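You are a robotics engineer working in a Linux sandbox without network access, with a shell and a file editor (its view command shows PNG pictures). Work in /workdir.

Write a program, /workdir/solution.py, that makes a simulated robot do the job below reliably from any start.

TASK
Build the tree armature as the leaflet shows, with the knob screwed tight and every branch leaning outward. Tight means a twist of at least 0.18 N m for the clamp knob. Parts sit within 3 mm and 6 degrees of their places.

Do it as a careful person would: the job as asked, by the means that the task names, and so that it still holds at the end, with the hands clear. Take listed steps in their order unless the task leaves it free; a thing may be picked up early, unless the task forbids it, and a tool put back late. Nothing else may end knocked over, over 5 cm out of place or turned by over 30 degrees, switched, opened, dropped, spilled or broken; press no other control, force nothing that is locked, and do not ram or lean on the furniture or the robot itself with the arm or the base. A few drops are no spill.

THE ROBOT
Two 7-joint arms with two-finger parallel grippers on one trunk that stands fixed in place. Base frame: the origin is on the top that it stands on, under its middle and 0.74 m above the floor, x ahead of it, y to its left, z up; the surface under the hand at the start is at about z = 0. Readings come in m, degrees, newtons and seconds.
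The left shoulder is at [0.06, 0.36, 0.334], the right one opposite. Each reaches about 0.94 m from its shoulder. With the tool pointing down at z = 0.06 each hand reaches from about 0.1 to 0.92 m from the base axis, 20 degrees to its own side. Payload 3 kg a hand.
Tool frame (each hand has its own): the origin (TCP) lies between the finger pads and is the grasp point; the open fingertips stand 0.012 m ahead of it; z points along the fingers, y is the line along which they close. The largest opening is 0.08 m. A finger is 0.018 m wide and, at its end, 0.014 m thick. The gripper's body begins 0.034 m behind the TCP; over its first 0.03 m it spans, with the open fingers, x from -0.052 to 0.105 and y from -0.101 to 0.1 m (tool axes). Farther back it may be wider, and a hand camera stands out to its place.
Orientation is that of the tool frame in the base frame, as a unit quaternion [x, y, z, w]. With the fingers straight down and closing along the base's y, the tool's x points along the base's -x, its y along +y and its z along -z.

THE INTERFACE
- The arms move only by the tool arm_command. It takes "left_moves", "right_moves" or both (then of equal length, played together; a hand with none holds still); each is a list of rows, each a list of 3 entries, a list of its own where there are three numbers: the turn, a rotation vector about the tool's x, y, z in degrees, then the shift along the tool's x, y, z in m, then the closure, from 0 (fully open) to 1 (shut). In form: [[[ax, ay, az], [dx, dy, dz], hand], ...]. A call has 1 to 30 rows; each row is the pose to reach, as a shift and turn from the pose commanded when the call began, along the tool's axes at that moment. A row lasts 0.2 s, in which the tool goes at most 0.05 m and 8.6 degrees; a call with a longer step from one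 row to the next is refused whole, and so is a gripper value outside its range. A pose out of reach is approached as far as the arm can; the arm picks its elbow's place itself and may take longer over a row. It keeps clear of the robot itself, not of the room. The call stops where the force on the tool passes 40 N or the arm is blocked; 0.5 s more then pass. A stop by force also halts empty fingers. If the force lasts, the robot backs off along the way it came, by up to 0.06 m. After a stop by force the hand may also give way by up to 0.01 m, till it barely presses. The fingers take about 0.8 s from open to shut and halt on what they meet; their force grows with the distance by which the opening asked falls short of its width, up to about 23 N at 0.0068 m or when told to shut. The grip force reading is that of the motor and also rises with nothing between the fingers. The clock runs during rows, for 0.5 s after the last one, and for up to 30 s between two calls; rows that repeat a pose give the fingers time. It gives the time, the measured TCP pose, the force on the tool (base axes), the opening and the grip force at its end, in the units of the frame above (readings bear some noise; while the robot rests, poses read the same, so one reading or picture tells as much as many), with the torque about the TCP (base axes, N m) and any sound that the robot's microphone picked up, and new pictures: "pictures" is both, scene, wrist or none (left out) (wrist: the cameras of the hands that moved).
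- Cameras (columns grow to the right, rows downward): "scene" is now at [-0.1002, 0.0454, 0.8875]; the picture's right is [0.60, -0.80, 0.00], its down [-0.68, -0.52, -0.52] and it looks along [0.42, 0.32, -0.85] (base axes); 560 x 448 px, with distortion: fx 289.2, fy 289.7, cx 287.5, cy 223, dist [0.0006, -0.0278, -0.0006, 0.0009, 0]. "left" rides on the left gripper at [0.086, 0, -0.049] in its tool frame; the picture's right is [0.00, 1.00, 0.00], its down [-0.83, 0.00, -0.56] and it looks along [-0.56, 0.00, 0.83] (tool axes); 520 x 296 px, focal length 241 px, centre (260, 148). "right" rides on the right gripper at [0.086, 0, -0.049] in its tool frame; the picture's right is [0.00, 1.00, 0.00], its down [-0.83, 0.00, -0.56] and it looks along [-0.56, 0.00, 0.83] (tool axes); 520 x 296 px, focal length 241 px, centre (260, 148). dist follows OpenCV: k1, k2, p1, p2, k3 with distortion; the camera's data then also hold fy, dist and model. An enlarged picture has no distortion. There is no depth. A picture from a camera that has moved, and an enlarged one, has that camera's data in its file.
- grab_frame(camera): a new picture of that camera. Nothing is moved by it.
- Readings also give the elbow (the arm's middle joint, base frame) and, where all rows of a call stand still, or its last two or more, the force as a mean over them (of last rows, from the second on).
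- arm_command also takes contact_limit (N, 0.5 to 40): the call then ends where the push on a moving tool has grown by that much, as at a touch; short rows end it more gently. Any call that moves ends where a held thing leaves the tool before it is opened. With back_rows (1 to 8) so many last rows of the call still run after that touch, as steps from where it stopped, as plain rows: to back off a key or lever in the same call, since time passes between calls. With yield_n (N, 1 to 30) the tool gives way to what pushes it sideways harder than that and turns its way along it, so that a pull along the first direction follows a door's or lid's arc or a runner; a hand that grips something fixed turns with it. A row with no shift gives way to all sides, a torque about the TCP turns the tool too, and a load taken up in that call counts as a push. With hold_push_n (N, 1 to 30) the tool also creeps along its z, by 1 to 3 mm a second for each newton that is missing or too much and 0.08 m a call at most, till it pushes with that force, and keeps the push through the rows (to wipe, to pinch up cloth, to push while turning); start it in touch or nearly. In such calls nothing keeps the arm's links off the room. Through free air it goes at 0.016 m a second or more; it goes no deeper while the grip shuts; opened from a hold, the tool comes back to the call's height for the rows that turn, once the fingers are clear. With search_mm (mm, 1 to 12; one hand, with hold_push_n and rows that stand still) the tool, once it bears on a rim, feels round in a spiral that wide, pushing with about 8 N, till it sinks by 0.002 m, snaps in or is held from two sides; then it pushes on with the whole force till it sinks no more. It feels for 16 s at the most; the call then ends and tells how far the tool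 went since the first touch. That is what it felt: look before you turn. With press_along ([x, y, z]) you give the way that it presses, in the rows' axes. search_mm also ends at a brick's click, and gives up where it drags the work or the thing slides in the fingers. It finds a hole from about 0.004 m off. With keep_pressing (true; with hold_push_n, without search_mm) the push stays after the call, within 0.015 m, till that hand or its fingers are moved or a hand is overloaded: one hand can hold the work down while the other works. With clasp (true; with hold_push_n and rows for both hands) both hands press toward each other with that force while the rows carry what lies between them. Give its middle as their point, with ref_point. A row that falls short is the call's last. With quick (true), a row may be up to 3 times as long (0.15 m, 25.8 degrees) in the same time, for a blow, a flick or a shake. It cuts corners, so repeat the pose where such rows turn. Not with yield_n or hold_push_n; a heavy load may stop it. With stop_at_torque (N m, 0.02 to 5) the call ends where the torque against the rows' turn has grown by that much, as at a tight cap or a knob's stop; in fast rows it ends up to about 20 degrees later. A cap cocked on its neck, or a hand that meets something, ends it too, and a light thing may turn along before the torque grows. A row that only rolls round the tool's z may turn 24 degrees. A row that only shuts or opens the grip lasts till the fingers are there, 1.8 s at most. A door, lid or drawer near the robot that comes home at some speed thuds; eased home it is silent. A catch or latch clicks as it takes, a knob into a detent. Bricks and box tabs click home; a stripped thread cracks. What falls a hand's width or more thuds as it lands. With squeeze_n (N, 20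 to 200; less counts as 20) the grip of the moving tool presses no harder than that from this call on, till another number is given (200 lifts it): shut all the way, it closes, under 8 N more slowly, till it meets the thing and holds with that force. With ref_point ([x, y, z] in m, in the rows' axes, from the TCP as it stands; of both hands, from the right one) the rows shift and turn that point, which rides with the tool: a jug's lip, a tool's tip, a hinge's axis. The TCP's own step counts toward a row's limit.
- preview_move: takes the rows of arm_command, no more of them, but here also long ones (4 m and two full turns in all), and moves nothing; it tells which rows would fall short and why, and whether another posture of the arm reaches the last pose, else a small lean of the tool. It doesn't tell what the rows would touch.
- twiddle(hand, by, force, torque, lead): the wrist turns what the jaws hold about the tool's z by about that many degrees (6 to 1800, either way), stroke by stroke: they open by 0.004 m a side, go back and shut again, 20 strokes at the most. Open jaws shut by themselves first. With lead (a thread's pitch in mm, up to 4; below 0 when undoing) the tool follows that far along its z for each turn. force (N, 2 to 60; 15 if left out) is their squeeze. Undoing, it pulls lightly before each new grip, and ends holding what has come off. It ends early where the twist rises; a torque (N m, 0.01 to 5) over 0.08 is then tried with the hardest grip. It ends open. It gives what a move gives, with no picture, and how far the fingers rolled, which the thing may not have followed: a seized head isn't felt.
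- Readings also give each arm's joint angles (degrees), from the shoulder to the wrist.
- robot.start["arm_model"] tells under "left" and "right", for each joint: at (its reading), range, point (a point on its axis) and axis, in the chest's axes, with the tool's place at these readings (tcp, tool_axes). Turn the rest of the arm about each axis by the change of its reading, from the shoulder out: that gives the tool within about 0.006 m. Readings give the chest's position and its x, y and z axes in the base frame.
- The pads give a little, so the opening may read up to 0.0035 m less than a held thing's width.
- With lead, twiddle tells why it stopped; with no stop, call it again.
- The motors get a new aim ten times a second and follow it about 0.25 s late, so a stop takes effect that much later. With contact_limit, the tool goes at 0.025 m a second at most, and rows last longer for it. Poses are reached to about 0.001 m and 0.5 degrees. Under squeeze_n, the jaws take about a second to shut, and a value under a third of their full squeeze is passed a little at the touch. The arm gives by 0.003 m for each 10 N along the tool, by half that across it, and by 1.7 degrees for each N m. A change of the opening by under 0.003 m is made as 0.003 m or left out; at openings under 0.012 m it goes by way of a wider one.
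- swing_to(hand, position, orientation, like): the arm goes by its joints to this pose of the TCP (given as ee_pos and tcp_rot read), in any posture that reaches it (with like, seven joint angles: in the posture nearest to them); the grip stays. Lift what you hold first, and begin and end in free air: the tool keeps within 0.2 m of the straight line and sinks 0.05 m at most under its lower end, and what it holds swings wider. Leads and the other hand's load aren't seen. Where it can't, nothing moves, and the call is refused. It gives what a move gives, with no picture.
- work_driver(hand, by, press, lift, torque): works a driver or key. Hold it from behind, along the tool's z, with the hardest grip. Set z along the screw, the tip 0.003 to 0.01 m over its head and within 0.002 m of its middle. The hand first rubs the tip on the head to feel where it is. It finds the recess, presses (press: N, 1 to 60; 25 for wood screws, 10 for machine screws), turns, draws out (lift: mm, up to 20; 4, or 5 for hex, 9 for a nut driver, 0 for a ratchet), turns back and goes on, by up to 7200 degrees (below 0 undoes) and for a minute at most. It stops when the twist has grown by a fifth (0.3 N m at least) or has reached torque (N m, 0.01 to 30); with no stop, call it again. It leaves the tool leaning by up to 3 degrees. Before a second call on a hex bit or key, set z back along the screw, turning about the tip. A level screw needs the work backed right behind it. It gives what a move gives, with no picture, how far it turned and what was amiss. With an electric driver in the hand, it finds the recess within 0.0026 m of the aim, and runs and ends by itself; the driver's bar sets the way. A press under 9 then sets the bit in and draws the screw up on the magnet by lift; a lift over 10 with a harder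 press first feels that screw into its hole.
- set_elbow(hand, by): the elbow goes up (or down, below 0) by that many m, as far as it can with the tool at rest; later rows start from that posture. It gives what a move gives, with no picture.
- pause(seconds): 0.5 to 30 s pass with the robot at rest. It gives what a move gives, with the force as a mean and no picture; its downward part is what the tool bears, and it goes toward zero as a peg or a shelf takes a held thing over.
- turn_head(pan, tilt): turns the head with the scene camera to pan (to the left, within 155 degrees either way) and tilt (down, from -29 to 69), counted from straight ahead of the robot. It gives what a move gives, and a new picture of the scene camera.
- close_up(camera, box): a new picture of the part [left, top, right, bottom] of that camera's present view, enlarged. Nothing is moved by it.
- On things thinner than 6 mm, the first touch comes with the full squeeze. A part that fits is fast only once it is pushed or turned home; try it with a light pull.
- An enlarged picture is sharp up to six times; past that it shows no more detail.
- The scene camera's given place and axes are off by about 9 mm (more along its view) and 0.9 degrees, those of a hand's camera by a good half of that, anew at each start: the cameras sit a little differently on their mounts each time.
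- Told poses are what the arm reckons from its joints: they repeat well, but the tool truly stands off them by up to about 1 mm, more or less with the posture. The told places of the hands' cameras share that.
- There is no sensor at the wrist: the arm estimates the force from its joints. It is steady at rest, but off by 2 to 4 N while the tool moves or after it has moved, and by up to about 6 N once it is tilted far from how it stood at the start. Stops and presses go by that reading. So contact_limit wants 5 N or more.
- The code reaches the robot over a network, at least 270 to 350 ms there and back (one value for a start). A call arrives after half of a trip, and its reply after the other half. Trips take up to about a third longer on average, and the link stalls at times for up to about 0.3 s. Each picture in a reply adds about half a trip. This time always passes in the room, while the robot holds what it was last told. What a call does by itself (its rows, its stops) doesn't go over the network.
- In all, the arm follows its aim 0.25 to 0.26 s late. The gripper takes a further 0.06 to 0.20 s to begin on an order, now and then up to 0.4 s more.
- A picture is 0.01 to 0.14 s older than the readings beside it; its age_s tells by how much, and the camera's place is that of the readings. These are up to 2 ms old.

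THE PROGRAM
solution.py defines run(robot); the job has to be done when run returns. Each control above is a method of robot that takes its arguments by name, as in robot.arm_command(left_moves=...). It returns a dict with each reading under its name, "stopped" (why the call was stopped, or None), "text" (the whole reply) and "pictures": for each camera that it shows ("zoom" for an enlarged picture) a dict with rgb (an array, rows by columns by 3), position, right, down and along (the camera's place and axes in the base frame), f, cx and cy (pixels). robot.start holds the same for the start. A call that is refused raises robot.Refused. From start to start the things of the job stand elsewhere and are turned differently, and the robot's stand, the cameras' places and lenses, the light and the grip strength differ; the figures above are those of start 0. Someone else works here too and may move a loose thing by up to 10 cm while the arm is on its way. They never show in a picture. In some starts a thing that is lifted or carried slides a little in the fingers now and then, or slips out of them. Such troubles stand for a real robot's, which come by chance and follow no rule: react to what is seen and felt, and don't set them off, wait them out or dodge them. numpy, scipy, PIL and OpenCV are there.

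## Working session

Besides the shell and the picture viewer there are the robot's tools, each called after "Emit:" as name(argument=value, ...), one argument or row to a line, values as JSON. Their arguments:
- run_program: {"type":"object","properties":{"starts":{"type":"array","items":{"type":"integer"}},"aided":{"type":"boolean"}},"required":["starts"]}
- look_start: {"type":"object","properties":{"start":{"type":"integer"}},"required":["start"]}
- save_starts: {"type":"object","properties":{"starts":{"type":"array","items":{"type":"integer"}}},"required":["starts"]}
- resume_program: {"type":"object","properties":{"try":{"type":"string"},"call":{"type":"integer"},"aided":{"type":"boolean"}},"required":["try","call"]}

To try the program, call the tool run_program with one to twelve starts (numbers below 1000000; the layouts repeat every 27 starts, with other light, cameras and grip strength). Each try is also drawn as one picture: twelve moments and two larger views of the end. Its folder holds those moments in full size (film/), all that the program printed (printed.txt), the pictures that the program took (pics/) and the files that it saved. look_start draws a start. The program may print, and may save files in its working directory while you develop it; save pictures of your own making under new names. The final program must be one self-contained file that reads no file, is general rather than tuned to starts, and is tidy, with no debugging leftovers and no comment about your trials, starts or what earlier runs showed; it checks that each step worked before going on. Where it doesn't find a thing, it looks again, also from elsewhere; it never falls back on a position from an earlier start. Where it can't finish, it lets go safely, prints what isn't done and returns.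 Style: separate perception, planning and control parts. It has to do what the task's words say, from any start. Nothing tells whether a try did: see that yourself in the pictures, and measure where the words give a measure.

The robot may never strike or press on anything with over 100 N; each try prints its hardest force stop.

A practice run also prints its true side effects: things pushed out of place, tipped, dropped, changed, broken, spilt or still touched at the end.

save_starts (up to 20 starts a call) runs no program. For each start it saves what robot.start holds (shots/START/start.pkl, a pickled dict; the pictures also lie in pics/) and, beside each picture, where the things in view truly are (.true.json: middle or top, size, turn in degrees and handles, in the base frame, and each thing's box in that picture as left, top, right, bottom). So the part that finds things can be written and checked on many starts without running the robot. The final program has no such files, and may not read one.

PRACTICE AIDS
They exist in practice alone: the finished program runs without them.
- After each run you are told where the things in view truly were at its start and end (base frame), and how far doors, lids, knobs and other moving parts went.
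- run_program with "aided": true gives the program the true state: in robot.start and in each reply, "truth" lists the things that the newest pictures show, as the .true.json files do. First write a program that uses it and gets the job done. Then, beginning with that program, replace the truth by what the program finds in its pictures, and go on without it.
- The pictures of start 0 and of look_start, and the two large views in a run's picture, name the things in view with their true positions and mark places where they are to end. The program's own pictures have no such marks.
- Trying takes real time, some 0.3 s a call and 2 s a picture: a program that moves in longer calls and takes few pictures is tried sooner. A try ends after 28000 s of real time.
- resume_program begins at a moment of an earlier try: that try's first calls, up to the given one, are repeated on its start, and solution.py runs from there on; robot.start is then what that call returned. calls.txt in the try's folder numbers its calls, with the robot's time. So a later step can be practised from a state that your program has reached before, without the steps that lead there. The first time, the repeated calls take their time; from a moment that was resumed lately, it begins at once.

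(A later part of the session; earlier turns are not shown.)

```bash
cd /workdir; cat src/d2_planner.py
```

```text
TILTS = (0, 15, -15, 30, -30, 45, 60)
HOVER = 80
COST_LIMIT = 30
TRAVEL_HEIGHT = 305
LINK_RADIUS = 75
TABLE = Thing('table', Kind(Shape()), None, np.eye(4))
HEAD_POLE = np.array([(0, 0, z, 70) for z in range(0, 900, 80)])
HAND_BODY = np.array([*((x, y, -45, 11) for x in (-11, 11) for y in range(-90, 91, 12)),
                      *((0, y, z, 25) for y in range(-78, 79, 26) for z in (-65, -90)),
                      (87, 0, -49, 19), (55, 0, -75, 12), (-37, 0, -63, 16), (-37, 0, -80, 16),
                      (0, 0, -135, 50), (0, 0, -200, 55)])
FINGER = ((4, 8), (10, 8), (4, 0), (10, 0), (11, -8), (4, -12), (15, -16), (19, -24), (6, -24), (22, -30))


def placed(pose, balls):
    return np.c_[apply(pose, balls[:, :3]), balls[:, 3]]


def hand_balls(tool, opening):
    """Balls (centre and radius) that fill a gripper with its fingers, camera and wrist."""
    fingers = [(x, side * (opening / 2 + out), z, 4) for side in (1, -1) for out, z in FINGER for x in (-5, 5)]
    return placed(tool, np.vstack([fingers, HAND_BODY]))


def link_balls(kinematics, postures):
    """Balls along the upper arm and the forearm, for each posture."""
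    joints = kinematics.forward(postures)[0]
    spans = [(0, 3, 0.5), (0, 3, 1), (3, 4, 0.25), (3, 4, 0.5), (3, 4, 0.75), (3, 4, 1)]
    centres = np.stack([joints[:, a] + (joints[:, b] - joints[:, a]) * share for a, b, share in spans], 1)
    return np.dstack([centres, np.full(centres.shape[:2], LINK_RADIUS)])


def base_balls(kinematics):
    x, y, z = kinematics.shoulder
    return np.array([(x, y, 50, 95), (x, y, 130, 78), (x, y, 220, 85), (x, y, z, 130)])


def ball_gaps(balls, others):
    """How far each ball is from the nearest of the other balls."""
    return (np.linalg.norm(balls[:, None, :3] - others[:, :3], axis=2) - others[:, 3]).min(1) - balls[:, 3]


def thing_gaps(balls, things):
    """How far each ball is from the nearest of the things."""
    gaps = np.full(len(balls), np.inf)
    for thing in things:
        near = np.linalg.norm(balls[:, :3] - thing.middle, axis=1) < thing.shape.radius + balls[:, 3] + 30
        if near.any():
            gaps[near] = np.minimum(gaps[near], thing.gap(balls[near, :3]))
    return gaps - balls[:, 3]


def lowest(balls):
    return (balls[:, 2] - balls[:, 3]).min()


def crowding(gap, wanted):
    return np.where(gap > 0, 4 * np.maximum(1 - gap / wanted, 0) ** 2, np.inf)


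def table_grid(xs, ys):
    return level(np.array(list(itertools.product(xs, ys))), 0.0)


def outline_of(points):
    return cv2.convexHull(np.array(points, np.float32)[:, :2].round(1))[:, 0].astype(float)


def footprint(thing):
    """Points along a thing's outline, just above the table."""
    hull = outline_of(thing.corners)
    sides = [np.linspace(a, b, int(np.linalg.norm(b - a) / 12) + 2) for a, b in zip(hull, np.roll(hull, 1, 0))]
    return level(np.vstack(sides), 8)


def turned(seat, step, span=360):
    return [turn(Z, angle) @ seat for angle in range(0, span, step)]


class Step:
    """A part's way onto its carrier.

    `seats` are its possible final poses in the carrier's frame. It can first touch at
    `entry` above the seat, is sighted from `view` above that and let go at `release`.
    """

    def __init__(self, part, carrier, seats, entry, view, release=0):
        self.part, self.carrier, self.seats = part, carrier, seats
        self.entry, self.hover, self.release = entry, entry + view, release

    def pose(self, seat, height):
        return self.carrier.pose @ raised(seat, height)

    def is_done(self):
        """Whether the part sits in a seat. Its turn counts only where the square fit leaves a choice."""
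        errors = (inverse(self.pose(seat, 0)) @ self.part.pose for seat in self.seats)
        return any(np.linalg.norm(error[:3, 3]) < 3 and lean(error) < 6
                   and (self.part.kind.symmetry <= 90 or abs(heading(error)) < 20) for error in errors)

    def landings(self):
        """Where the part may end if it slips over its place: in a seat, or caught on the post's shoulder."""
        seats = self.seats[:4]
        if self.carrier.kind is POST:
            seats += turned(shift(z=141), 15, self.part.kind.symmetry)
        return [self.carrier.pose @ seat for seat in seats]


def assembly_steps(scene):
    """The leaflet's steps in their order. Each is worked out once the one before it is done."""
    def onto_post(part, height, seats=None):
        release = max(0, 127 - height - part.kind.grips[0].pose[2, 3])
        return Step(part, scene.post, seats or turned(shift(z=height), 90), 153 - height, 50, release)

    yield Step(scene.post, scene.board, turned(shift(z=25), 90), 20, 30)
    for ring, height in zip(scene.rings, (24, 40, 56)):
        yield onto_post(ring, height)
    yield onto_post(scene.lower_hub, 72)
    yield onto_post(scene.spacer, 92)
    crosswise = [seat for seat in turned(shift(z=122), 90) if abs((scene.post.pose @ seat)[1, 0]) > 0.7]
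    yield onto_post(scene.upper_hub, 122, crosswise)
    yield Step(scene.knob, scene.post, turned(shift(z=149.4), 30), 3.6, 40)
    for branches, hub, radius in ((scene.long_branches, scene.lower_hub, 43),
                                  (scene.short_branches, scene.upper_hub, 26)):
        for branch, angle in zip(branches, (0, 180, 90, 270)):
            yield Step(branch, hub, [turn(Z, angle) @ shift(radius, 0, 3)], 17, 30)


class Route:
    """A hand's way down to a goal: from a lookout at the travelling height by way of a hover."""

    def __init__(self, hand, goal=None, hover=None):
        self.hand, self.goal, self.hover = hand, goal, hover
        self.cost, self.lookout, self.posture, self.grip = np.inf, None, None, None


class Planner:
    """Chooses hands, grips and postures that are within reach and clear of everything."""

    def __init__(self, scene, hands):
        self.scene, self.hands, self.failed, self.fence = scene, hands, [], (-np.inf, np.inf)
        self.parking, self.surroundings = {}, {hand: HEAD_POLE for hand in hands}
        for hand in hands:
            x, y, _ = hand.kinematics.shoulder
            self.parking[hand] = self.station(hand, pointing_down(x + 290, y + (280 if y > 0 else 30), 340, 180))
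        for hand, other in itertools.permutations(hands):
            parked = self.parking[other]
            self.surroundings[hand] = np.vstack([HEAD_POLE, base_balls(other.kinematics), hand_balls(parked.goal, 80),
                                                 link_balls(other.kinematics, parked.posture)[0]])

    def fence_in(self):
        """Notes the strip of table that the job's things take up; beside it stand other things."""
        across = np.concatenate([thing.corners[:, 1] for thing in self.scene.known()])
        self.fence = across.min() - 40, across.max() + 40

    def aloof(self, position):
        """The position moved out to a distance from the shoulders that leaves the arms room."""
        for hand in self.hands:
            outward = (position - hand.kinematics.shoulder) * (1, 1, 0)
            position = position + unit(outward) * max(0, 320 - np.linalg.norm(outward))
        return position

    def lookout(self, hand, pose, posture, hang):
        """The pose from which a hand travels: high up, with the wrist turned away from its limits."""
        arm, hang = hand.kinematics, max(hang, pose[2, 3] - lowest(hand_balls(pose, 80)))
        position = self.aloof(np.r_[pose[:2, 3], max(pose[2, 3], TRAVEL_HEIGHT + hang)])
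        easing = np.clip(posture[6], arm.low[6] + 60, arm.high[6] - 60) - posture[6]
        return frame(position) @ turn(Z, easing * arm.roll_axis(pose)[2]) @ frame(rotation=pose[:3, :3])

    def stance(self, hand, pose, opening, things, before=None):
        """The cost of a tool pose, and the best posture for it that is akin to the one before."""
        arm, robot, balls = hand.kinematics, self.surroundings[hand], hand_balls(pose, opening)
        cost = 2.5 * crowding(ball_gaps(balls, np.vstack([robot, base_balls(arm)])).min(), 30)
        cost += crowding(thing_gaps(balls, things).min(), 10)
        if np.isinf(cost) or lowest(balls) < 1 or not len(postures := arm.postures(pose)):
            return np.inf, None
        across = balls[balls[:, 2] < 150, 1]
        cost += (np.abs(across - np.clip(across, *self.fence)).max(initial=0) / 40) ** 2
        strain = arm.strain(postures) + (0 if before is None else (((postures - before) / 150) ** 2).sum(1))
        order = strain.argsort()[:30]
        links = link_balls(arm, postures[order]).reshape(-1, 4)
        gaps = np.minimum(ball_gaps(links, robot), thing_gaps(links, things)).reshape(len(order), -1).min(1)
        strain = strain[order] + crowding(gaps, 40)
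        return cost + strain.min() / 2, postures[order[strain.argmin()]]

    def route(self, hand, goal, hover, opening, part=None, hang=0):
        """Rates the way to a tool pose and picks the posture to begin it with."""
        route, things = Route(hand, goal, hover), self.scene.known(part)
        total = sum(COST_LIMIT for failed in self.failed if failed.hand is hand
                    and np.abs(difference(failed.goal, goal)).max() < 10)

        def way():
            yield from (goal, hover)
            route.lookout = self.lookout(hand, hover, route.posture, hang)
            yield from (hover @ nudge(difference(hover, route.lookout) / 2), route.lookout)

        for pose in way():
            cost, route.posture = self.stance(hand, pose, opening, things, route.posture)
            total += cost
            if np.isinf(total):
                break
        route.cost = float(total)
        return route

    def station(self, hand, pose):
        return self.route(hand, pose, pose, 80, hand.load)

    def reluctance(self, hand):
        """The price of using a hand that is parked or loaded."""
        return 2 * hand.is_near(self.parking[hand].goal) + 8 * (hand.load is not None)

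    def overlooking(self, point, yaw):
        """The best route to a pose from which a camera looks down on a point from one side."""
        pose = pointing_down(*point[:2], TRAVEL_HEIGHT + 15, yaw) @ shift(x=50) @ turn(Y, 15)
        pose[:3, 3] = self.aloof(np.minimum(pose[:3, 3], (520, np.inf, np.inf)))
        routes = [self.station(hand, pose) for hand in self.hands]
        return min(routes, key=lambda route: route.cost + self.reluctance(route.hand))

    def placing(self, hand, grip, step):
        """The best seat for a part that is held by this grip, and the route to it."""
        routes = [self.route(hand, step.pose(seat, step.release) @ grip.pose, step.pose(seat, step.hover) @ grip.pose,
                             grip.opening, step.part, grip.pose[2, 3]) for seat in step.seats]
        return min(zip(step.seats, routes), key=lambda pair: pair[1].cost, default=(None, Route(hand)))

    def is_clear(self, goal, hover, opening):
        """Whether a hand can go straight from a hover to a goal without brushing anything."""
        balls = hand_balls(goal, opening)
        rise = np.r_[hover[:3, 3] - goal[:3, 3], 0]
        swept = np.vstack([balls + share * rise for share in (0, 0.12, 0.25, 0.4, 0.6)])
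        return lowest(balls) > 1 and thing_gaps(swept, self.scene.known()).min() > -1

    def picking(self, part, onward=None, tilts=TILTS, least=COST_LIMIT):
        """The best route to a grip on a part, or None; `onward` rates what a hand then has to do."""
        grips = [grip.variant(tilt, narrow) for grip in part.kind.grips for tilt in tilts for narrow in (False, True)]
        best = None
        for grip in sorted(grips, key=lambda grip: grip.cost):
            goal = part.pose @ grip.pose
            hover = frame(HOVER * unit(Z - goal[2, 1] * goal[:3, 1])) @ goal
            if grip.cost > least or lean(goal) < 115 or not self.is_clear(goal, hover, grip.opening):
                continue
            for hand in self.hands:
                route = self.route(hand, goal, hover, grip.opening, part)
                route.grip = grip
                cost = grip.cost + route.cost + 10 * goal[2, 1] ** 2 + 1.5 * (not hand.is_near(hover))
                if cost < least and onward:
                    cost += onward(hand, grip)
                if cost < least:
                    best, least = route, cost
        return best

    def delivering(self, step):
        """The best seat for a step's part as it is held now, and the route to it."""
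        hand = step.part.carrier
        return self.placing(hand, Grip(inverse(step.part.local), hand.opening), step)

    def carrying(self, step):
        """Rates a hand and a grip by how well they bring a step's part to its seat."""
        return lambda hand, grip: self.placing(hand, grip, step)[1].cost

    def dragging(self):
        """How to drag the board to where both arms reach it well: its lane, its shift and the
        parts in the way. None if there is nothing to be gained."""
        board, (left, right) = self.scene.board, (hand.kinematics.shoulder for hand in self.hands)
        outlines = {thing: footprint(thing) for thing in self.scene.known(board) if not thing.carrier}
        shifts = table_grid(range(-260, 261, 10), range(-260, 261, 10))
        cramped = 400 - np.linalg.norm((board.pose[:3, 3] + shifts - left)[:, :2], axis=1)
        stretched = np.linalg.norm((board.pose[:3, 3] + shifts - right)[:, :2], axis=1) - 730
        costs = (np.maximum([cramped, stretched], 0) ** 2).sum(0) / 30 ** 2 + (shifts ** 2).sum(1) / 180 ** 2
        best, least = None, costs[len(costs) // 2] - 2
        for cost, offset in sorted(zip(costs, shifts), key=first):
            if cost > least:
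                break
            swept = Shape().prism(outline_of([*board.corners, *(board.corners + offset)]), 0, 20, edges=())
            lane, in_the_way = Thing('lane', Kind(swept), None, np.eye(4)), []
            for thing, points in outlines.items():
                if lane.gap(points).min() < min(12, board.gap(points).min() - 0.5):
                    in_the_way.append(thing)
                    cost += 1.3 if thing.kind.grips else np.inf
                else:
                    cost += (max(25 - board.gap(points - offset).min(), 0) / 18) ** 2
            if cost < least:
                best, least = (lane, offset, in_the_way), cost
        return best

    def pushing(self, hand, grip, offset):
        """Rates a grip for dragging the board. Along the pads, the socket would slide."""
        board = self.scene.board
        goal = frame(offset) @ board.pose @ grip.pose
        sliding = (unit(offset) @ goal[:3, 0]) ** 2
        return self.route(hand, goal, raised(goal, HOVER), grip.opening, board).cost + 3 * sliding

    def setting_down(self, part, *keep_clear):
        """The step that puts a part on a free place among the job's things."""
        spots = table_grid(range(160, 521, 20), range(0, 721, 20))
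        room = np.min([thing.gap(spots + 8 * Z) for thing in [*self.scene.known(part), *keep_clear]], axis=0)
        room = np.minimum(room - part.shape.radius, 60)
        for hand in self.hands:
            room = np.minimum(room, np.linalg.norm((spots - hand.kinematics.shoulder)[:, :2], axis=1) / 3 - 50)
        rest = shift(*-part.middle[:2]) @ part.kind.resting(part.pose)
        worth, seats = room - np.linalg.norm(spots - part.middle, axis=1) / 30, []
        for _ in range(4):
            best = spots[worth.argmax()]
            if room[worth.argmax()] > 10:
                seats += [frame(best) @ seat for seat in turned(rest, 90 if lean(rest) < 45 else 45)]
            worth[np.linalg.norm(spots - best, axis=1) < 120] = -np.inf
        return Step(part, TABLE, seats, 0, HOVER)

    def relaying(self, part, onward):
        """The step that lays a part down anew, such that it can then be gripped for its way onward."""
        for least in (18, COST_LIMIT) if self.picking(part) else ():
            for seat in self.setting_down(part).seats:
                step, pose, part.pose = Step(part, TABLE, [seat], 0, HOVER), part.pose, seat
                handy = self.picking(part, onward, least=least)
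                part.pose = pose
                if handy and self.picking(part, self.carrying(step)):
                    return step
        return None

    def clearing(self, part):
        """The step that moves the nearest loose neighbour of a part to a free place."""
        loose = [thing for thing in self.scene.small_parts if thing.carrier is None and thing is not part]
        for thing in sorted(loose, key=lambda thing: distance(thing.pose, part.pose)):
            if distance(thing.pose, part.pose) < 200:
                step = self.setting_down(thing, part)
                if self.picking(thing, self.carrying(step)):
                    return step
        return None
```

```bash
cd /workdir; cat src/e_control.py src/f_job.py
```

```text
# ------------------------------------------------------------------- control

class Trouble(Exception):
    """Something didn't go as planned."""


class Blocked(Trouble):
    """An arm has met something, or the end of its reach."""


class Link:
    """The connection to the robot, with its latest readings. A refusal is told like a stop."""

    REFUSED = 'the call was refused'

    def __init__(self, robot):
        self.robot, self.reading = robot, robot.start

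    def call(self, control, **arguments):
        try:
            reply = getattr(self.robot, control)(**arguments)
        except self.robot.Refused:
            reply = dict(self.robot.pause(seconds=0.5), stopped=self.REFUSED)
        if 'left_ee_pos' in reply:
            self.reading = reply
        return reply


class Hand:
    """One arm with its gripper and camera. `aim` is the pose that it was last told to reach."""

    def __init__(self, link, side):
        self.link, self.side = link, side
        self.kinematics = Kinematics(link.reading, side)
        self.camera = Camera(link.reading['pictures'][side], self.pose)
        self.aim, self.asked_opening = self.pose, 80
        self.load, self.load_width = None, 0

    @property
    def pose(self):
        position, rotation = (self.link.reading[self.side + name] for name in ('_ee_pos', '_tcp_rot'))
        return frame(1000 * np.array(position), Rotation.from_quat(rotation).as_matrix())

    @property
    def opening(self):
        return 1000 * self.link.reading[self.side + '_grip_width']

    @property
    def posture(self):
        return np.array(self.link.reading[self.side + '_joint angles'])

    @property
    def hang(self):
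        """How far the load hangs below the fingers."""
        return self.pose[2, 3] - self.load.corners[:, 2].min() if self.load else 0

    def is_near(self, pose, reach=60, angle=35):
        away = difference(self.pose, pose)
        return np.linalg.norm(away[:3]) < reach and np.linalg.norm(away[3:]) < angle

    def order(self, control, goal, **arguments):
        """Calls a control that is to end at a goal, and gives the reason if it was stopped."""
        stopped = self.link.call(control, **arguments).get('stopped')
        self.aim = goal if not stopped and self.is_near(goal, 3.5, 2) else self.pose
        if self.load and self.opening < self.load_width - 4:
            part, self.load = self.load, None
            part.lose()
            raise Trouble(f'the {part.name} has slipped out of the {self.side} hand')
        return stopped

    def rows(self, path):
        steps = [difference(self.aim, pose) for pose in path]
        rows = [[step[3:].tolist(), (step[:3] / 1000).tolist(), 1 - self.asked_opening / 80] for step in steps]
        return {self.side + '_moves': rows}

    def can_follow(self, path):
        return 'fall short' not in self.link.call('preview_move', **self.rows(path))['text']

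    def play(self, path, **options):
        return self.order('arm_command', path[-1], **self.rows(path), **options)

    def line(self, goal, stride):
        move = difference(self.aim, goal)
        count = int(max(np.linalg.norm(move[:3]) / stride, np.linalg.norm(move[3:]) / 7)) + 1
        return [self.aim @ nudge(move * share) for share in np.linspace(0, 1, min(count, 28) + 1)[1:]]

    def glide(self, goal, reach=5, angle=3):
        """Goes straight through free air, and comes to rest near the goal."""
        stopped = self.play(self.line(goal, 35) + [goal] * 2)
        if stopped or not self.is_near(goal, reach, angle):
            raise Blocked(f'the {self.side} hand did not get through: {stopped or "out of reach"}')

    def feel(self, goal, force=8):
        """Goes slowly, till it is there or meets something."""
        return self.play(self.line(goal, 5) + [goal], contact_limit=force)

    def swing(self, goal, posture):
        """Goes by the joints, and tells whether it could. With the elbow up, the tool keeps its height."""
        if abs(self.posture[2]) > 30:
            self.order('set_elbow', self.aim, hand=self.side, by=0.3)
        stopped = self.order('swing_to', goal, hand=self.side, position=(goal[:3, 3] / 1000).tolist(),
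                             orientation=Rotation.from_matrix(goal[:3, :3]).as_quat().tolist(), like=posture.tolist())
        if stopped not in (None, Link.REFUSED):
            raise Blocked(f'the {self.side} arm did not get through: {stopped}')
        return not stopped

    def set_jaws(self, opening):
        self.asked_opening = float(min(opening, 80))
        self.play([self.aim] * 3)

    def grasp(self, part, width):
        """Shuts the jaws. They hold the part if they have met something of its width."""
        self.set_jaws(0)
        if abs(self.opening + 1 - width) > 3.5:
            part.lose()
            raise Trouble(f'the grip missed the {part.name}')
        part.missed_at, part.likely, part.views = [], [part.pose], []
        part.hand_to(self)
        self.load, self.load_width = part, self.opening

    def release(self, carrier, seat):
        """Leaves the load in a seat, and draws the fingers back and up."""
        part, self.load = self.load, None
        part.carrier, part.local = carrier, seat
        self.set_jaws(Grip(self.pose, self.opening + 1).opening)
        if lean(self.aim) < 145:
            self.glide(self.aim @ shift(z=-20))
        self.glide(raised(self.aim, HOVER))

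    def back_off(self):
        """Frees empty fingers of whatever they have shut on, and rises from among the things."""
        if not self.load and self.asked_opening == 0:
            self.set_jaws(self.opening + 15)
        if self.pose[2, 3] < TRAVEL_HEIGHT - 50:
            self.glide(raised(self.pose, HOVER), HOVER, 30)

    def screw(self, degrees, lead, torque):
        """Turns what is between the jaws clockwise, and tells whether it reached the torque."""
        stopped = self.order('twiddle', self.aim, hand=self.side, by=degrees, lead=lead, torque=torque)
        self.aim, self.asked_opening = self.pose, self.opening
        return 'torque asked' in (stopped or '')

    def look(self, points=None):
        """Takes a picture without distortion, enlarged round the points if any are given."""
        reply = self.link.call('close_up', camera=self.side, box=self.camera.box(self.pose, points))
        if 'zoom' not in reply.get('pictures', ()):
            raise Trouble(f'the {self.side} camera gave no picture')
        return View(reply['pictures']['zoom'], self.camera, self.pose, self.opening)


# ----------------------------------------------------------------------- job

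STATIONS = [('right', 370, 40, -90), ('right', 370, 40, 180), ('right', 370, 40, 0),
            ('left', 400, 430, 90), ('left', 400, 430, 180), ('left', 400, 430, -90), ('left', 400, 430, 0)]
MORE_STATIONS = [('left', 330, 600, 90), ('left', 330, 600, 0), ('left', 450, 250, 180), ('left', 450, 250, 0),
                 ('right', 300, 100, 0), ('right', 300, -60, 180), ('right', 450, -60, 180)]
SIDES = (180, 60, 300, 0, 120, 240)
TRIES = 7
AIMING_OFFSETS = [(0, 0), (0, 0), (1.2, 0), (-1.2, 0), (0, 1.2), (0, -1.2), (2.4, 0), (-2.4, 0), (0, 2.4), (0, -2.4)]
THREAD_LEAD, KNOB_TORQUE, KNOB_HOME = 1.25, 0.3, 142


class Job:
    """Builds the armature step by step, and looks whether each step has worked."""

    def __init__(self, robot):
        link = Link(robot)
        self.hands = {side: Hand(link, side) for side in ('left', 'right')}
        self.scene = Scene()
        self.planner = Planner(self.scene, list(self.hands.values()))
        self.done, self.knob_is_tight = [], False

    # Getting about

    def follow(self, route):
        """Brings a hand to a route's hover, and tells whether the arm could do so and go on."""
        hand = route.hand
        if np.isinf(route.cost):
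            return False
        try:
            near = hand.is_near(route.hover)
            if not near:
                hand.glide(self.planner.lookout(hand, hand.pose, hand.posture, hand.hang), 40, 180)
                near = hand.swing(route.lookout, route.posture)
            if near and hand.can_follow([route.hover, route.goal, route.hover, route.lookout]):
                hand.glide(route.hover)
                return True
        except Blocked:
            self.planner.failed.append(route)
            raise
        self.planner.failed.append(route)
        return False

    def travel(self, route):
        """Follows a route with the other hand out of the way."""
        for hand, parking in self.planner.parking.items():
            if hand is not route.hand and not hand.is_near(parking.goal, 10, 10) and not self.follow(parking):
                raise Trouble(f'the {hand.side} hand does not get out of the way')
        return self.follow(route)

    def attempt(self, action, *arguments):
        """Repeats an action after a trouble, a few times at most."""
        for number in range(1, TRIES + 1):
            try:
                for hand in self.hands.values() if number > 1 else ():
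                    hand.back_off()
                return action(*arguments)
            except Trouble as trouble:
                if number == TRIES:
                    raise
                print(f'Trying again: {trouble}')

    # Looking

    def stations(self, places):
        for side, x, y, yaw in places:
            yield self.planner.station(self.hands[side], pointing_down(x, y, 320, yaw))

    def survey(self):
        views = [route.hand.look() for route in self.stations(STATIONS) if self.travel(route)]
        self.scene.calibrate(views)
        self.search(views, MORE_STATIONS)
        self.planner.fence_in()

    def search(self, views=(), places=STATIONS + MORE_STATIONS):
        """Looks round where a thing was missed, then from one place after another, till none is missing."""
        views, missing = list(views), self.scene.missing
        nearby = (self.planner.overlooking(thing.missed_at[0][:3, 3], yaw)
                  for thing in missing() if thing.missed_at for yaw in SIDES)
        for route in itertools.chain(nearby, self.stations(places)) if missing() else ():
            if self.travel(route):
                views.append(route.hand.look())
                self.scene.find(views, 0.7 if len(views) < 4 else 0.6)
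            if not missing():
                return
        self.scene.find(views, 0.45)
        if self.scene.leaflet in missing():
            self.scene.things.remove(self.scene.leaflet)
        if missing():
            raise Trouble('not found: ' + ', '.join(thing.name for thing in missing()))

    def sight(self, hand, thing, focus=None):
        """Finds a thing exactly, from the one on the table upwards. Tells whether it was seen."""
        scene, root = self.scene, thing.root
        view = hand.look(root.corners)
        if scene.shows(view, root) and not scene.verify(view, root):
            root.lose()
            return False
        if thing is root:
            return True
        view = hand.look(thing.corners if focus is None else focus)
        if thing is not scene.post and thing.rides_on(scene.post):
            scene.verify(view, scene.post)
        return scene.verify(view, thing)

    def sight_load(self, hand):
        """Measures how the part sits in the fingers."""
        if not self.scene.refit(hand.look(hand.load.corners), hand.load, HELD_SLACK, hand.pose):
            print(f'The {hand.load.name} is not seen clearly in the fingers')

    # Handling parts

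    def reach(self, part, onward=None, tilts=TILTS):
        """Brings a hand down round a part, after a close look at it."""
        seen = False
        for _ in range(8):
            self.search()
            route = self.planner.picking(part, onward, tilts)
            if route is None:
                self.make_room(part, onward)
            elif seen and route.hand.is_near(route.hover, 15):
                break
            seen = route is not None and self.travel(route)
            if seen:
                route.hand.set_jaws(route.grip.opening)
                if not self.sight(route.hand, part):
                    self.miss(part)
                seen = part.pose is not None
        else:
            raise Trouble(f'the {part.name} is not seen clearly')
        hand = route.hand
        if hand.asked_opening != route.grip.opening:
            hand.set_jaws(route.grip.opening)
        hand.glide(route.hover)
        hand.feel(route.goal)
        if not hand.is_near(route.goal, 2.5, 2):
            self.planner.failed.append(route)
            self.miss(part)
            raise Trouble(f'the fingers did not get round the {part.name}')
        return route

    def holds(self, part):
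        return part.carrier in self.hands.values()

    def done_parts(self):
        return [step.part for step in self.done]

    def miss(self, part):
        """Has a part looked for anew, unless it is built in already."""
        if part not in self.done_parts():
            part.lose()

    def make_room(self, part, onward):
        """Moves a part that has no usable grip, or else a neighbour of it."""
        step = self.planner.relaying(part, onward) if part.carrier is None and part.kind is not BOARD else None
        step = step or self.planner.clearing(part)
        if step is None:
            self.planner.failed.clear()
            self.miss(part)
            raise Trouble(f'the {part.name} is out of reach')
        self.set_down(step)

    def fetch(self, step):
        """Lifts a step's part, unless it is held already, and brings it over a seat."""
        part = step.part
        if not self.holds(part):
            self.empty_hands()
            route = self.reach(part, self.planner.carrying(step))
            route.hand.grasp(part, route.grip.width)
            part.likely += step.landings()
            route.hand.glide(raised(route.goal, HOVER))
        self.search()
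        for _ in range(4):
            seat, route = self.planner.delivering(step)
            if self.travel(route):
                return route.hand, seat
        raise Trouble(f'there is no way for the {part.name} to its place')

    def set_down(self, step):
        hand, seat = self.fetch(step)
        hand.glide(step.pose(seat, 35) @ inverse(step.part.local))
        hand.feel(step.pose(seat, -2) @ inverse(step.part.local))
        hand.release(None, seat)

    def empty_hands(self):
        """Puts down what a hand still holds: on a free place, or a rod back where it was taken."""
        for hand in self.hands.values():
            if hand.load:
                step = self.planner.setting_down(hand.load)
                if hand.load not in self.scene.small_parts:
                    step.seats += hand.load.likely[:1]
                self.set_down(step)

    def insert(self, hand, step, seat, offset):
        """Lowers the held part onto its seat, and tells whether it went on.

        Where it stops on the rim, that height tells its distance from the camera better than a picture.
        """
        def tool(height):
            return step.pose(seat, height) @ shift(*offset) @ inverse(part.local)

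        part = step.part
        hand.glide(tool(step.entry + 10))
        hand.feel(tool(step.release or -4))
        height = difference(step.pose(seat, 0), part.pose)[2]
        if height < step.release + min(9, step.entry - 1):
            return True
        ray = unit(part.pose[:3, 3] - (hand.pose @ hand.camera.mount)[:3, 3])
        if 1.5 < abs(step.entry - 1 - height) < 8 and ray[2] < -0.5:
            part.pose = frame(ray / ray[2] * (step.entry - 1 - height)) @ part.pose
        hand.glide(raised(hand.pose, step.hover - height))
        return False

    # The steps

    def place_board(self):
        """Drags the board to where both hands can work over it."""
        board = self.scene.board
        self.empty_hands()
        for _ in range(8):
            self.search()
            drag = self.planner.dragging()
            if drag is None:
                return
            lane, offset, in_the_way = drag
            if in_the_way:
                self.set_down(self.planner.setting_down(in_the_way[0], lane))
                continue
            start = board.pose
            route = self.reach(board, lambda hand, grip: self.planner.pushing(hand, grip, offset))
            hand = route.hand
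            hand.grasp(board, route.grip.width)
            if distance(start, board.pose) < 8:
                hand.feel(frame(offset) @ hand.aim, 25)
            hand.release(None, board.pose)
            self.sight(hand, board)

    def mount(self, step):
        """Puts a step's part in its seat, and makes sure that it is there."""
        part = step.part
        for offset in AIMING_OFFSETS:
            self.search()
            if not self.holds(part) and step.is_done():
                part.hand_to(step.carrier)
                return
            if self.holds(part) and self.planner.delivering(step)[1].cost > COST_LIMIT:
                self.empty_hands()
            hand, seat = self.fetch(step)
            mouth = [(x, y, z) for x, y in rectangle(50, 50) for z in (-30, 5)]
            self.sight(hand, step.carrier, apply(step.pose(seat, step.entry), mouth))
            if step.carrier.pose is not None:
                self.sight_load(hand)
                if self.insert(hand, step, seat, offset):
                    hand.release(step.carrier, seat)
                    if not (self.sight(hand, part) and step.is_done()):
                        part.lose()
        raise Trouble(f'the {part.name} does not go on')

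    def tighten(self):
        """Screws the knob down till the twist rises, and looks whether it is home."""
        knob = self.scene.knob
        hand = self.reach(knob, tilts=(0,)).hand
        height = hand.pose[2, 3]
        stiff = any(hand.screw(600, THREAD_LEAD, KNOB_TORQUE) for _ in range(10))
        knob.local = shift(z=KNOB_HOME if stiff else max(KNOB_HOME, knob.local[2, 3] + hand.pose[2, 3] - height))
        hand.glide(raised(hand.pose, HOVER))
        self.sight(hand, knob)
        if not stiff or knob.local[2, 3] > KNOB_HOME + 3:
            raise Trouble('the knob is not tight')
        self.knob_is_tight = True

    def inspect(self):
        """Looks at the branches from all sides, and puts back any that is not in its place."""
        scene = self.scene
        doubtful = [step for step in self.done if step.part in scene.branches]
        for yaw in SIDES:
            self.search()
            route = self.planner.overlooking(scene.board.middle, yaw)
            if doubtful and self.travel(route) and self.sight(route.hand, scene.post):
                view = route.hand.look(np.vstack([step.part.corners for step in doubtful]))
                doubtful = [step for step in doubtful if not (scene.verify(view, step.part) and step.is_done())]
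        for step in doubtful:
            self.done.remove(step)
            step.part.lose()
            self.attempt(self.mount, step)
            self.done.append(step)

    def build(self):
        self.attempt(self.survey)
        self.attempt(self.place_board)
        put_off = []
        for step in itertools.chain(assembly_steps(self.scene), put_off):
            try:
                self.attempt(self.mount, step)
            except Trouble:
                if step in put_off or step.part not in self.scene.branches:
                    raise
                put_off.append(step)
                continue
            self.done.append(step)
            if step.part is self.scene.knob:
                self.attempt(self.tighten)
        self.attempt(self.inspect)

    def withdraw(self):
        """Lets go of everything, and takes both hands clear."""
        self.scene.things = self.scene.known()
        self.empty_hands()
        for hand, parking in self.planner.parking.items():
            hand.back_off()
            self.follow(parking)

    def left_to_do(self):
        scene = self.scene
        parts = [scene.post, *scene.small_parts, *scene.branches]
        tasks = [f'fit the {part.name}' for part in parts if part not in self.done_parts()]
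        return tasks + ['tighten the knob'] * (not self.knob_is_tight)


def run(robot):
    job = Job(robot)
    for phase in (job.build, lambda: job.attempt(job.withdraw)):
        try:
            phase()
        except Trouble as trouble:
            print(f'Giving up: {trouble}')
    print('Not done: ' + ', '.join(job.left_to_do()) if job.left_to_do() else 'The armature is built.')
```

```bash
cd /workdir; cat dev/logwrap.py dev/plans.py dev/t_mock.py dev/t_plan.py dev/recset.py dev/ed.py
```

```text
# ---- development wrapper (not part of the final program)
import pickle as _pickle, traceback as _tb, time as _time
np.set_printoptions(precision=1, suppress=True, linewidth=200)
class _Log:
    def __init__(s, robot):
        s._r = robot; s.start = robot.start; s.Refused = robot.Refused; s._f = open('log.pkl', 'wb'); s._t = open('trace.txt', 'w'); s.n = -1; s.clock = 0; s._w('start', {}, robot.start)
    def say(s, *a): print('%d %.0fs' % (s.n, s.clock), *a, file=s._t, flush=True)
    def _w(s, name, kw, r):
        if name != 'fit': s.n += 1
        if isinstance(r, dict):
            s.clock = r.get('clock', s.clock)
            r = dict(r); r['pictures'] = {k: dict(p, rgb=cv2.imencode('.png', p['rgb'], [cv2.IMWRITE_PNG_COMPRESSION, 1])[1]) for k, p in (r.get('pictures') or {}).items()}
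        _pickle.dump((name, kw, r), s._f); s._f.flush()
    def __getattr__(s, name):
        def call(**kw):
            try: r = getattr(s._r, name)(**kw)
            except s.Refused as e:
                s._w(name, kw, str(e)); s.say('REFUSED', name, e); raise
            s._w(name, kw, r)
            if r.get('stopped') and not kw.get('contact_limit'): s.say('STOPPED', name, r['stopped'][:150])
            if name == 'set_elbow': s.say('  elbow', np.array(r[kw['hand'] + '_joint angles']))
            if 'fall short' in r['text']: s.say('  preview', r['text'][:200])
            for line in r['text'].split('\n'):
                if any(w in line for w in ('thud', 'click', 'crack', 'sound')): s.say('SOUND', line[:120])
            return r
        return call
def _hook(cls, name, after):
    f = getattr(cls, name)
    def g(*a, **k):
        try: r = f(*a, **k)
        except Trouble as e:
            if not getattr(e, 'told', 0): _L.say('TROUBLE', name, e); e.told = 1
            raise
        after(r, *a, **k); return r
    setattr(cls, name, g)
def _state(h): r = h.link.reading; return 'at %s F %s w %.1f' % (h.pose[:3, 3], np.array(r[h.side + '_contact_force']), h.opening)
def _install():
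    fit0 = fit; last = []
    def fit1(*a, **k): m = fit0(*a, **k); last.append(m); return m
    globals()['fit'] = fit1
    refit0 = Scene.refit
    def refit1(s, view, thing, slack, pivot=None, whole=False):
        before = thing.pose; snap = [t.pose for t in s.things]; last.clear()
        ok = refit0(s, view, thing, slack, pivot, whole); m = max(last, key=lambda m: m.support); p = before if pivot is None else pivot
        _L._w('fit', dict(n=view.n, mount=view.camera.mount, white=view.camera.white, tool=view.tool, opening=view.opening, poses=snap, thing=s.things.index(thing), slack=slack, pivot=pivot, whole=whole,
                          members=[i for i, t in enumerate(s.things) if (t.rides_on(thing) if whole else t is thing)], result=m.pose, support=m.support, held=isinstance(thing.carrier, Hand)), None)
        _L.say('  fit', 'held' if isinstance(thing.carrier, Hand) else '', thing.name, '%.2f/%d' % (m.support, m.count), difference(p, m.pose @ inverse(before) @ p), 'at', m.pose[:3, 3], '' if ok else 'FAILED'); return ok
    Scene.refit = refit1
    def looked(v, h, *a, **k): v.n = _L.n; v.opening = h.opening
    _hook(Hand, 'look', looked)
    _hook(Hand, 'glide', lambda r, h, g, *a, **k: np.abs(difference(h.pose, g)).max() > 0.6 and _L.say('  glide err', difference(g, h.pose)))
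    _hook(Hand, 'feel', lambda r, h, g, *a, **k: _L.say('  feel err', difference(g, h.pose), _state(h), (r or '')[:60]))
    _hook(Hand, 'swing', lambda r, h, g, q: np.abs(q - h.link.reading[h.side + '_joint angles']).max() > 12 and _L.say('  swing', q, h.link.reading[h.side + '_joint angles']))
    _hook(Hand, 'screw', lambda r, h, *a, **k: _L.say('  screw', r, _state(h), h.link.reading['stopped']))
    _hook(Job, 'reach', lambda r, j, p, *a, **k: _L.say('REACH', p.name, r.hand.side, 'tilt %.0f yaw %.0f cost %.1f' % (180 - lean(r.goal), heading(r.goal), r.cost), np.array(r.hand.link.reading[r.hand.side + '_joint angles'])))
    _hook(Hand, 'grasp', lambda r, h, *a: _L.say('  grip', _state(h), h.link.reading[h.side + '_gripper_force']))
    _hook(Job, 'insert', lambda r, j, h, st, seat, *a: _L.say('INSERT', st.part.name, r, a, 'tilt %.0f' % (180 - lean(h.pose)), difference(st.pose(seat, st.release), st.part.pose)))
    _hook(Hand, 'order', lambda *a, **k: None)
    _hook(Job, 'search', lambda r, j, *a, **k: None)
    _hook(Job, 'tighten', lambda r, j: _L.say('TIGHT', j.scene.knob.local[:3, 3]))
    _hook(Job, 'make_room', lambda r, j, p: _L.say('MADE ROOM', p.name))
    _hook(Job, 'follow', lambda r, j, ro: r or _L.say('NOWAY', ro.hand.side, ro.cost, ro.goal is not None and ro.goal[:3, 3]))
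    _hook(Job, 'mount', lambda r, j, st: _L.say('MOUNTED', st.part.name, 'wall %.0f' % (_time.time() - _T0)))
    _hook(Scene, 'find', lambda r, s, v, *a: v and _L.say('FIND', [(t.name[:9], t.pose[:2, 3].round()) for t in dict.fromkeys(x[1] for x in r) if t.pose is not None], 'missing', [t.name for t in s.missing()]))
    recover0 = Scene.recover
    def recover1(s, views, part, least):
        snap = [t.pose for t in s.things]; last.clear(); t0 = _time.time(); recover0(s, views, part, least)
        _L._w('fit', dict(n=-1, recover=_L.n, views=[(v.n, v.camera.mount, v.camera.white, v.tool, v.opening) for v in views], poses=snap, thing=s.things.index(part), likely=part.likely, missed=part.missed_at, result=part.pose, least=least), None)
        top = sorted(last[1::2], key=lambda m: -m.support)[:4]
        _L.say('RECOVER', part.name, len(views), part.pose is not None and '%s lean %.0f' % (part.middle, lean(part.pose)), ['%.2f/%d %s' % (m.support, m.count, apply(m.pose, part.shape.middle).round()) for m in top], '%.0fs' % (_time.time() - t0))
    Scene.recover = recover1
    def drop(h, when):
        key = (h.load.name, when) if h.load else None
        if key in _DROPS:
            _DROPS.remove(key); _L.say('INJECTED DROP', key, h.load.middle)
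            for c in (1 - min(h.opening + 25, 80) / 80, 1): h.link.call('arm_command', **{h.side + '_moves': [[[0, 0, 0], [0, 0, 0], c]] * 3})
            h.play([h.aim])
    swing0, load0 = Hand.swing, Job.sight_load
    def swing1(h, *a): drop(h, 'high'); r = swing0(h, *a); drop(h, 'arrive'); return r
    def load1(j, h): drop(h, 'hover'); return load0(j, h)
    Hand.swing, Job.sight_load = swing1, load1
_PLANS = {679: [('long branch', 'high'), ('short branch', 'arrive')], 684: [('post', 'high'), ('long branch', 'hover')], 699: [('spacer', 'high'), ('knob', 'arrive'), ('short branch', 'high')], 663: [('large ring', 'hover'), ('long branch', 'arrive')], 656: [('post', 'arrive'), ('medium ring', 'arrive'), ('short branch', 'hover')], 695: [('four-way hub', 'hover'), ('knob', 'hover'), ('long branch', 'high')], 668: [('two-way hub', 'arrive'), ('spacer', 'hover'), ('long branch', 'arrive')], 696: [('post', 'hover'), ('small ring', 'high'), ('short branch', 'high')], 709: [], 713: [], 671: [], 688: []}
_DROPS = []
_run = run
def run(robot):
    global _L, _T0
    _T0 = _time.time(); _L = _Log(robot); _install()
    _DROPS.extend(_PLANS.get(int(round(abs(sum(robot.start['right_ee_pos']) + 2 * sum(robot.start['left_ee_pos'])) * 200)), [])); _L.say('PLAN', _DROPS)
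    try: _run(_L)
    except Exception: _L.say(_tb.format_exc()); print(_tb.format_exc()[-100:])
    print('clock %.0f wall %.0f calls %d' % (_L.clock, _time.time() - _T0, _L.n))
import pickle,glob,sys,re
def key(s):
    f=sorted(glob.glob(f'/workdir/runs/*_start{s}/log.pkl'))
    st=pickle.load(open(f[-1],'rb'))[2] if f else pickle.load(open(f'/workdir/shots/{s}/start.pkl','rb'))
    return int(round(abs(sum(st['right_ee_pos'])+2*sum(st['left_ee_pos']))*200))
def write(plans):
    d={key(s):[tuple(x.strip().rsplit(' ',1)) for x in p.split(',') if x.strip()] for s,p in plans.items()}
    assert len(d)==len(plans), d
    s=open('/workdir/dev/logwrap.py').read()
    s=re.sub(r'_PLANS = .*', '_PLANS = %r'%d, s, 1)
    open('/workdir/dev/logwrap.py','w').write(s); print(d.keys())
from plot import *
import k,draw
class Fake:
    class Refused(Exception): pass
    def __init__(s,st): s.start=dict(st); s.st=dict(st); s.n=0
    def put(s,h,p):
        s.st=dict(s.st); s.st[h+'_ee_pos']=list(p[:3,3]/1000); s.st[h+'_tcp_rot']=list(Rotation.from_matrix(p[:3,:3]).as_quat()); s.st['stopped']=None
    def arm_command(s,**kw):
        for h in('left','right'):
            if h+'_moves' in kw:
                r=kw[h+'_moves']; assert len(r)<=30 or print('rows',len(r)) is None
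                s.put(h,tool(s.st,h)@nudge(np.r_[1000*np.array(r[-1][1]),r[-1][0]])); s.st[h+'_grip_width']=max(0.08*(1-r[-1][2]),s.w/1000 if r[-1][2]==1 else 0)
        return s.st
    def swing_to(s,hand,position,orientation,like):
        s.put(hand,frame(1000*np.array(position),Rotation.from_quat(orientation).as_matrix())); s.st[hand+'_joint angles']=like; s.sw=max(getattr(s,'sw',0),abs(like[2])); return s.st
    def preview_move(s,**kw): return dict(text="")
    def set_elbow(s,**kw): return s.st
    def twiddle(s,**kw): return dict(s.st,stopped='torque asked')
ims=[]
for s in sys.argv[1:]:
    t0=time.time(); st,sc=scene_of(s); st['pictures']=pickle.load(open('/workdir/shots/3/start.pkl','rb'))['pictures']
    F=Fake(st); F.w=0; job=Job(F); job.scene.__dict__.update(sc.__dict__); job.survey=job.planner.fence_in
    k.Hand.look=lambda s,p=None:1; k.Scene.refit=lambda *a,**kw:True; k.Scene.shows=lambda *a:True
    out=[]; pl=job.planner
    def reach(part,*a,_f=job.reach,**kw):
        r=_f(part,*a,**kw); F.w=r.grip.width; out.append(' %s:%s%.0f/%.1f'%(part.name[:3],r.hand.side[0],180-lean(r.goal),r.cost)); return r
    def fetch(step,_f=job.fetch):
        h,seat=_f(step); out.append('>%.1f'%pl.placing(h,Grip(inverse(step.part.local),h.opening),step)[1].cost)
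        if step.part.kind is POST: ims.append(plot(job.scene,txt=str(int(s)%27)))
        return h,seat
    job.reach=reach; job.fetch=fetch
    try: job.build()
    except Trouble as e: out.append(' FAIL %s'%e)
    print(int(s)%27,job.scene.board.pose[:2,3],''.join(out),'%.0fs swivel %.0f'%(time.time()-t0,F.sw),flush=True)
draw.grid(ims,5)
import sys,time,pickle,os; sys.path.insert(0,'/workdir/dev'); sys.path.insert(0,'/workdir/tmp')
from logs import *
from k import *
np.set_printoptions(precision=1,suppress=True,linewidth=200)
def tool(st,h): return frame(1000*np.array(st[h+'_ee_pos']),Rotation.from_quat(st[h+'_tcp_rot']).as_matrix())
def views_of(L):
    st=L[0][2]; V=[]; cams={h:Camera(st['pictures'][h],tool(st,h)) for h in('left','right')}
    for n,kw,r in L:
        if isinstance(r,str): continue
        if 'left_ee_pos' in r: st=r
        if n=='close_up' and kw['box'][0]==0:
            h=kw['camera']; V.append(View(r['pictures']['zoom'],cams[h],tool(st,h),st[h+'_grip_width']*1000))
    return cams,V
class H:
    def __init__(s,st,side): s.side=side; s.kinematics=Kinematics(st,side)
    def is_near(s,p): return False
def scene_of(s):
    f=f'/workdir/tmp/scene{s}.pkl'; sc=Scene()
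    if not os.path.exists(f):
        L=load(f'012_start{s}'); cams,V=views_of(L); sc.calibrate(V)
        pickle.dump(({k:v for k,v in L[0][2].items() if k!='pictures'},[t.local for t in sc.things]),open(f,'wb'))
    st,loc=pickle.load(open(f,'rb'))
    for t,l in zip(sc.things,loc): t.local=l
    return st,sc
if __name__=='__main__':
  for s in sys.argv[1:]:
    t0=time.time(); st,sc=scene_of(s); hands=[H(st,h) for h in('left','right')]; pl=Planner(sc,hands)
    c,d=pl.board_shift(); p=sc.board.pose[:3,3]+d
    line=f'{int(s)%27} miss {[t.name for t in sc.missing()]} holder {heading(sc.holder.pose):.0f} cost {c:.1f} d {d[:2]} rl {np.hypot(*(p[:2]-(60,360))):.0f} rr {np.hypot(*(p[:2]-(60,-360))):.0f}'
    for t in sc.things[2:10]:
        c2,d2=pl.board_shift([t])
        if c2<c-0.5: line+=f' | -{t.name} {c2:.1f} {d2[:2]}'
    print(line,'%.1fs'%(time.time()-t0))
from fits import *
import pickle
def build(runs):
    for run in runs:
        name=os.path.basename(run); C,F=read(name); groups={}
        for f in F:
            if f['n']==-1: groups[f['views'][0][0],f['thing']]=f
        for (n0,ti),f in groups.items():
            nm=NAMES[ti]; pics={v[0]:C[v[0]][2]['pictures']['zoom'] for v in f['views']}
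            close=[g for g in F if g['n']>f['recover'] and g['thing']==ti and not g['held']][:1]
            if close and close[0]['n']<f['recover']+16: g=close[0]; f['close']=(g['n'],g['mount'],g['white'],g['tool'],g['opening']); pics[g['n']]=C[g['n']][2]['pictures']['zoom']
            T=[t for v in f['views'] for t in C[v[0]][2].get('truth') or [] if all(w in t['name'] for w in nm.split())]
            T=list({str(t):t for t in T}.values())
            pickle.dump((f,pics,T),open(f'/workdir/tmp/rec/{name}_{n0}.pkl','wb'))
def load(name):
    f,pics,T=pickle.load(open(f'/workdir/tmp/rec/{name}.pkl','rb'))
    mk=lambda v:view_of({v[0]:(0,0,{'pictures':{'zoom':pics[v[0]]}})},dict(n=v[0],mount=v[1],white=v[2],tool=v[3],opening=v[4]))
    sc=Scene()
    for t,p in zip(sc.things,f['poses']): t.carrier=None; t.local=p
    part=sc.things[f['thing']]; part.likely,part.missed_at=f['likely'],f['missed']
    key=lambda x:1000*np.array(x.get('centre',x.get('middle')))
    same=[t for t in sc.known() if t.kind is part.kind]
    T=[t for t in T if all(np.linalg.norm(key(t)-o.middle)>12 for o in same)]
    return sc,part,[mk(v) for v in f['views']],'close' in f and mk(f['close']),(key(T[-1]) if T else np.zeros(3)),T[-1] if T else {}
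def names(pat='*'): return sorted(os.path.basename(p)[:-4] for p in glob.glob(f'/workdir/tmp/rec/{pat}.pkl'))
if __name__=='__main__':
    os.makedirs('/workdir/tmp/rec',exist_ok=True); build(sorted(glob.glob('/workdir/runs/'+sys.argv[1]+'_*')))
    for n in names(sys.argv[1]+'*'):
        sc,part,V,close,c,T=load(n); print(n,part.name,len(V),bool(close),c,T.get('tilt'),T.get('foot_top_z'),'from',part.missed_at[0][:3,3].round())
def sub(p,a,b):
    p='/workdir/src/'+p+'.py'; s=open(p).read(); assert s.count(a)==1,(p,a,s.count(a)); open(p,'w').write(s.replace(a,b))
def between(p,a,z,b):
    p='/workdir/src/'+p+'.py'; s=open(p).read(); assert s.count(a)==1,(p,a,s.count(a)); i=s.index(a); j=s.index(z,i+1) if z else len(s); open(p,'w').write(s[:i]+b+s[j:])
```

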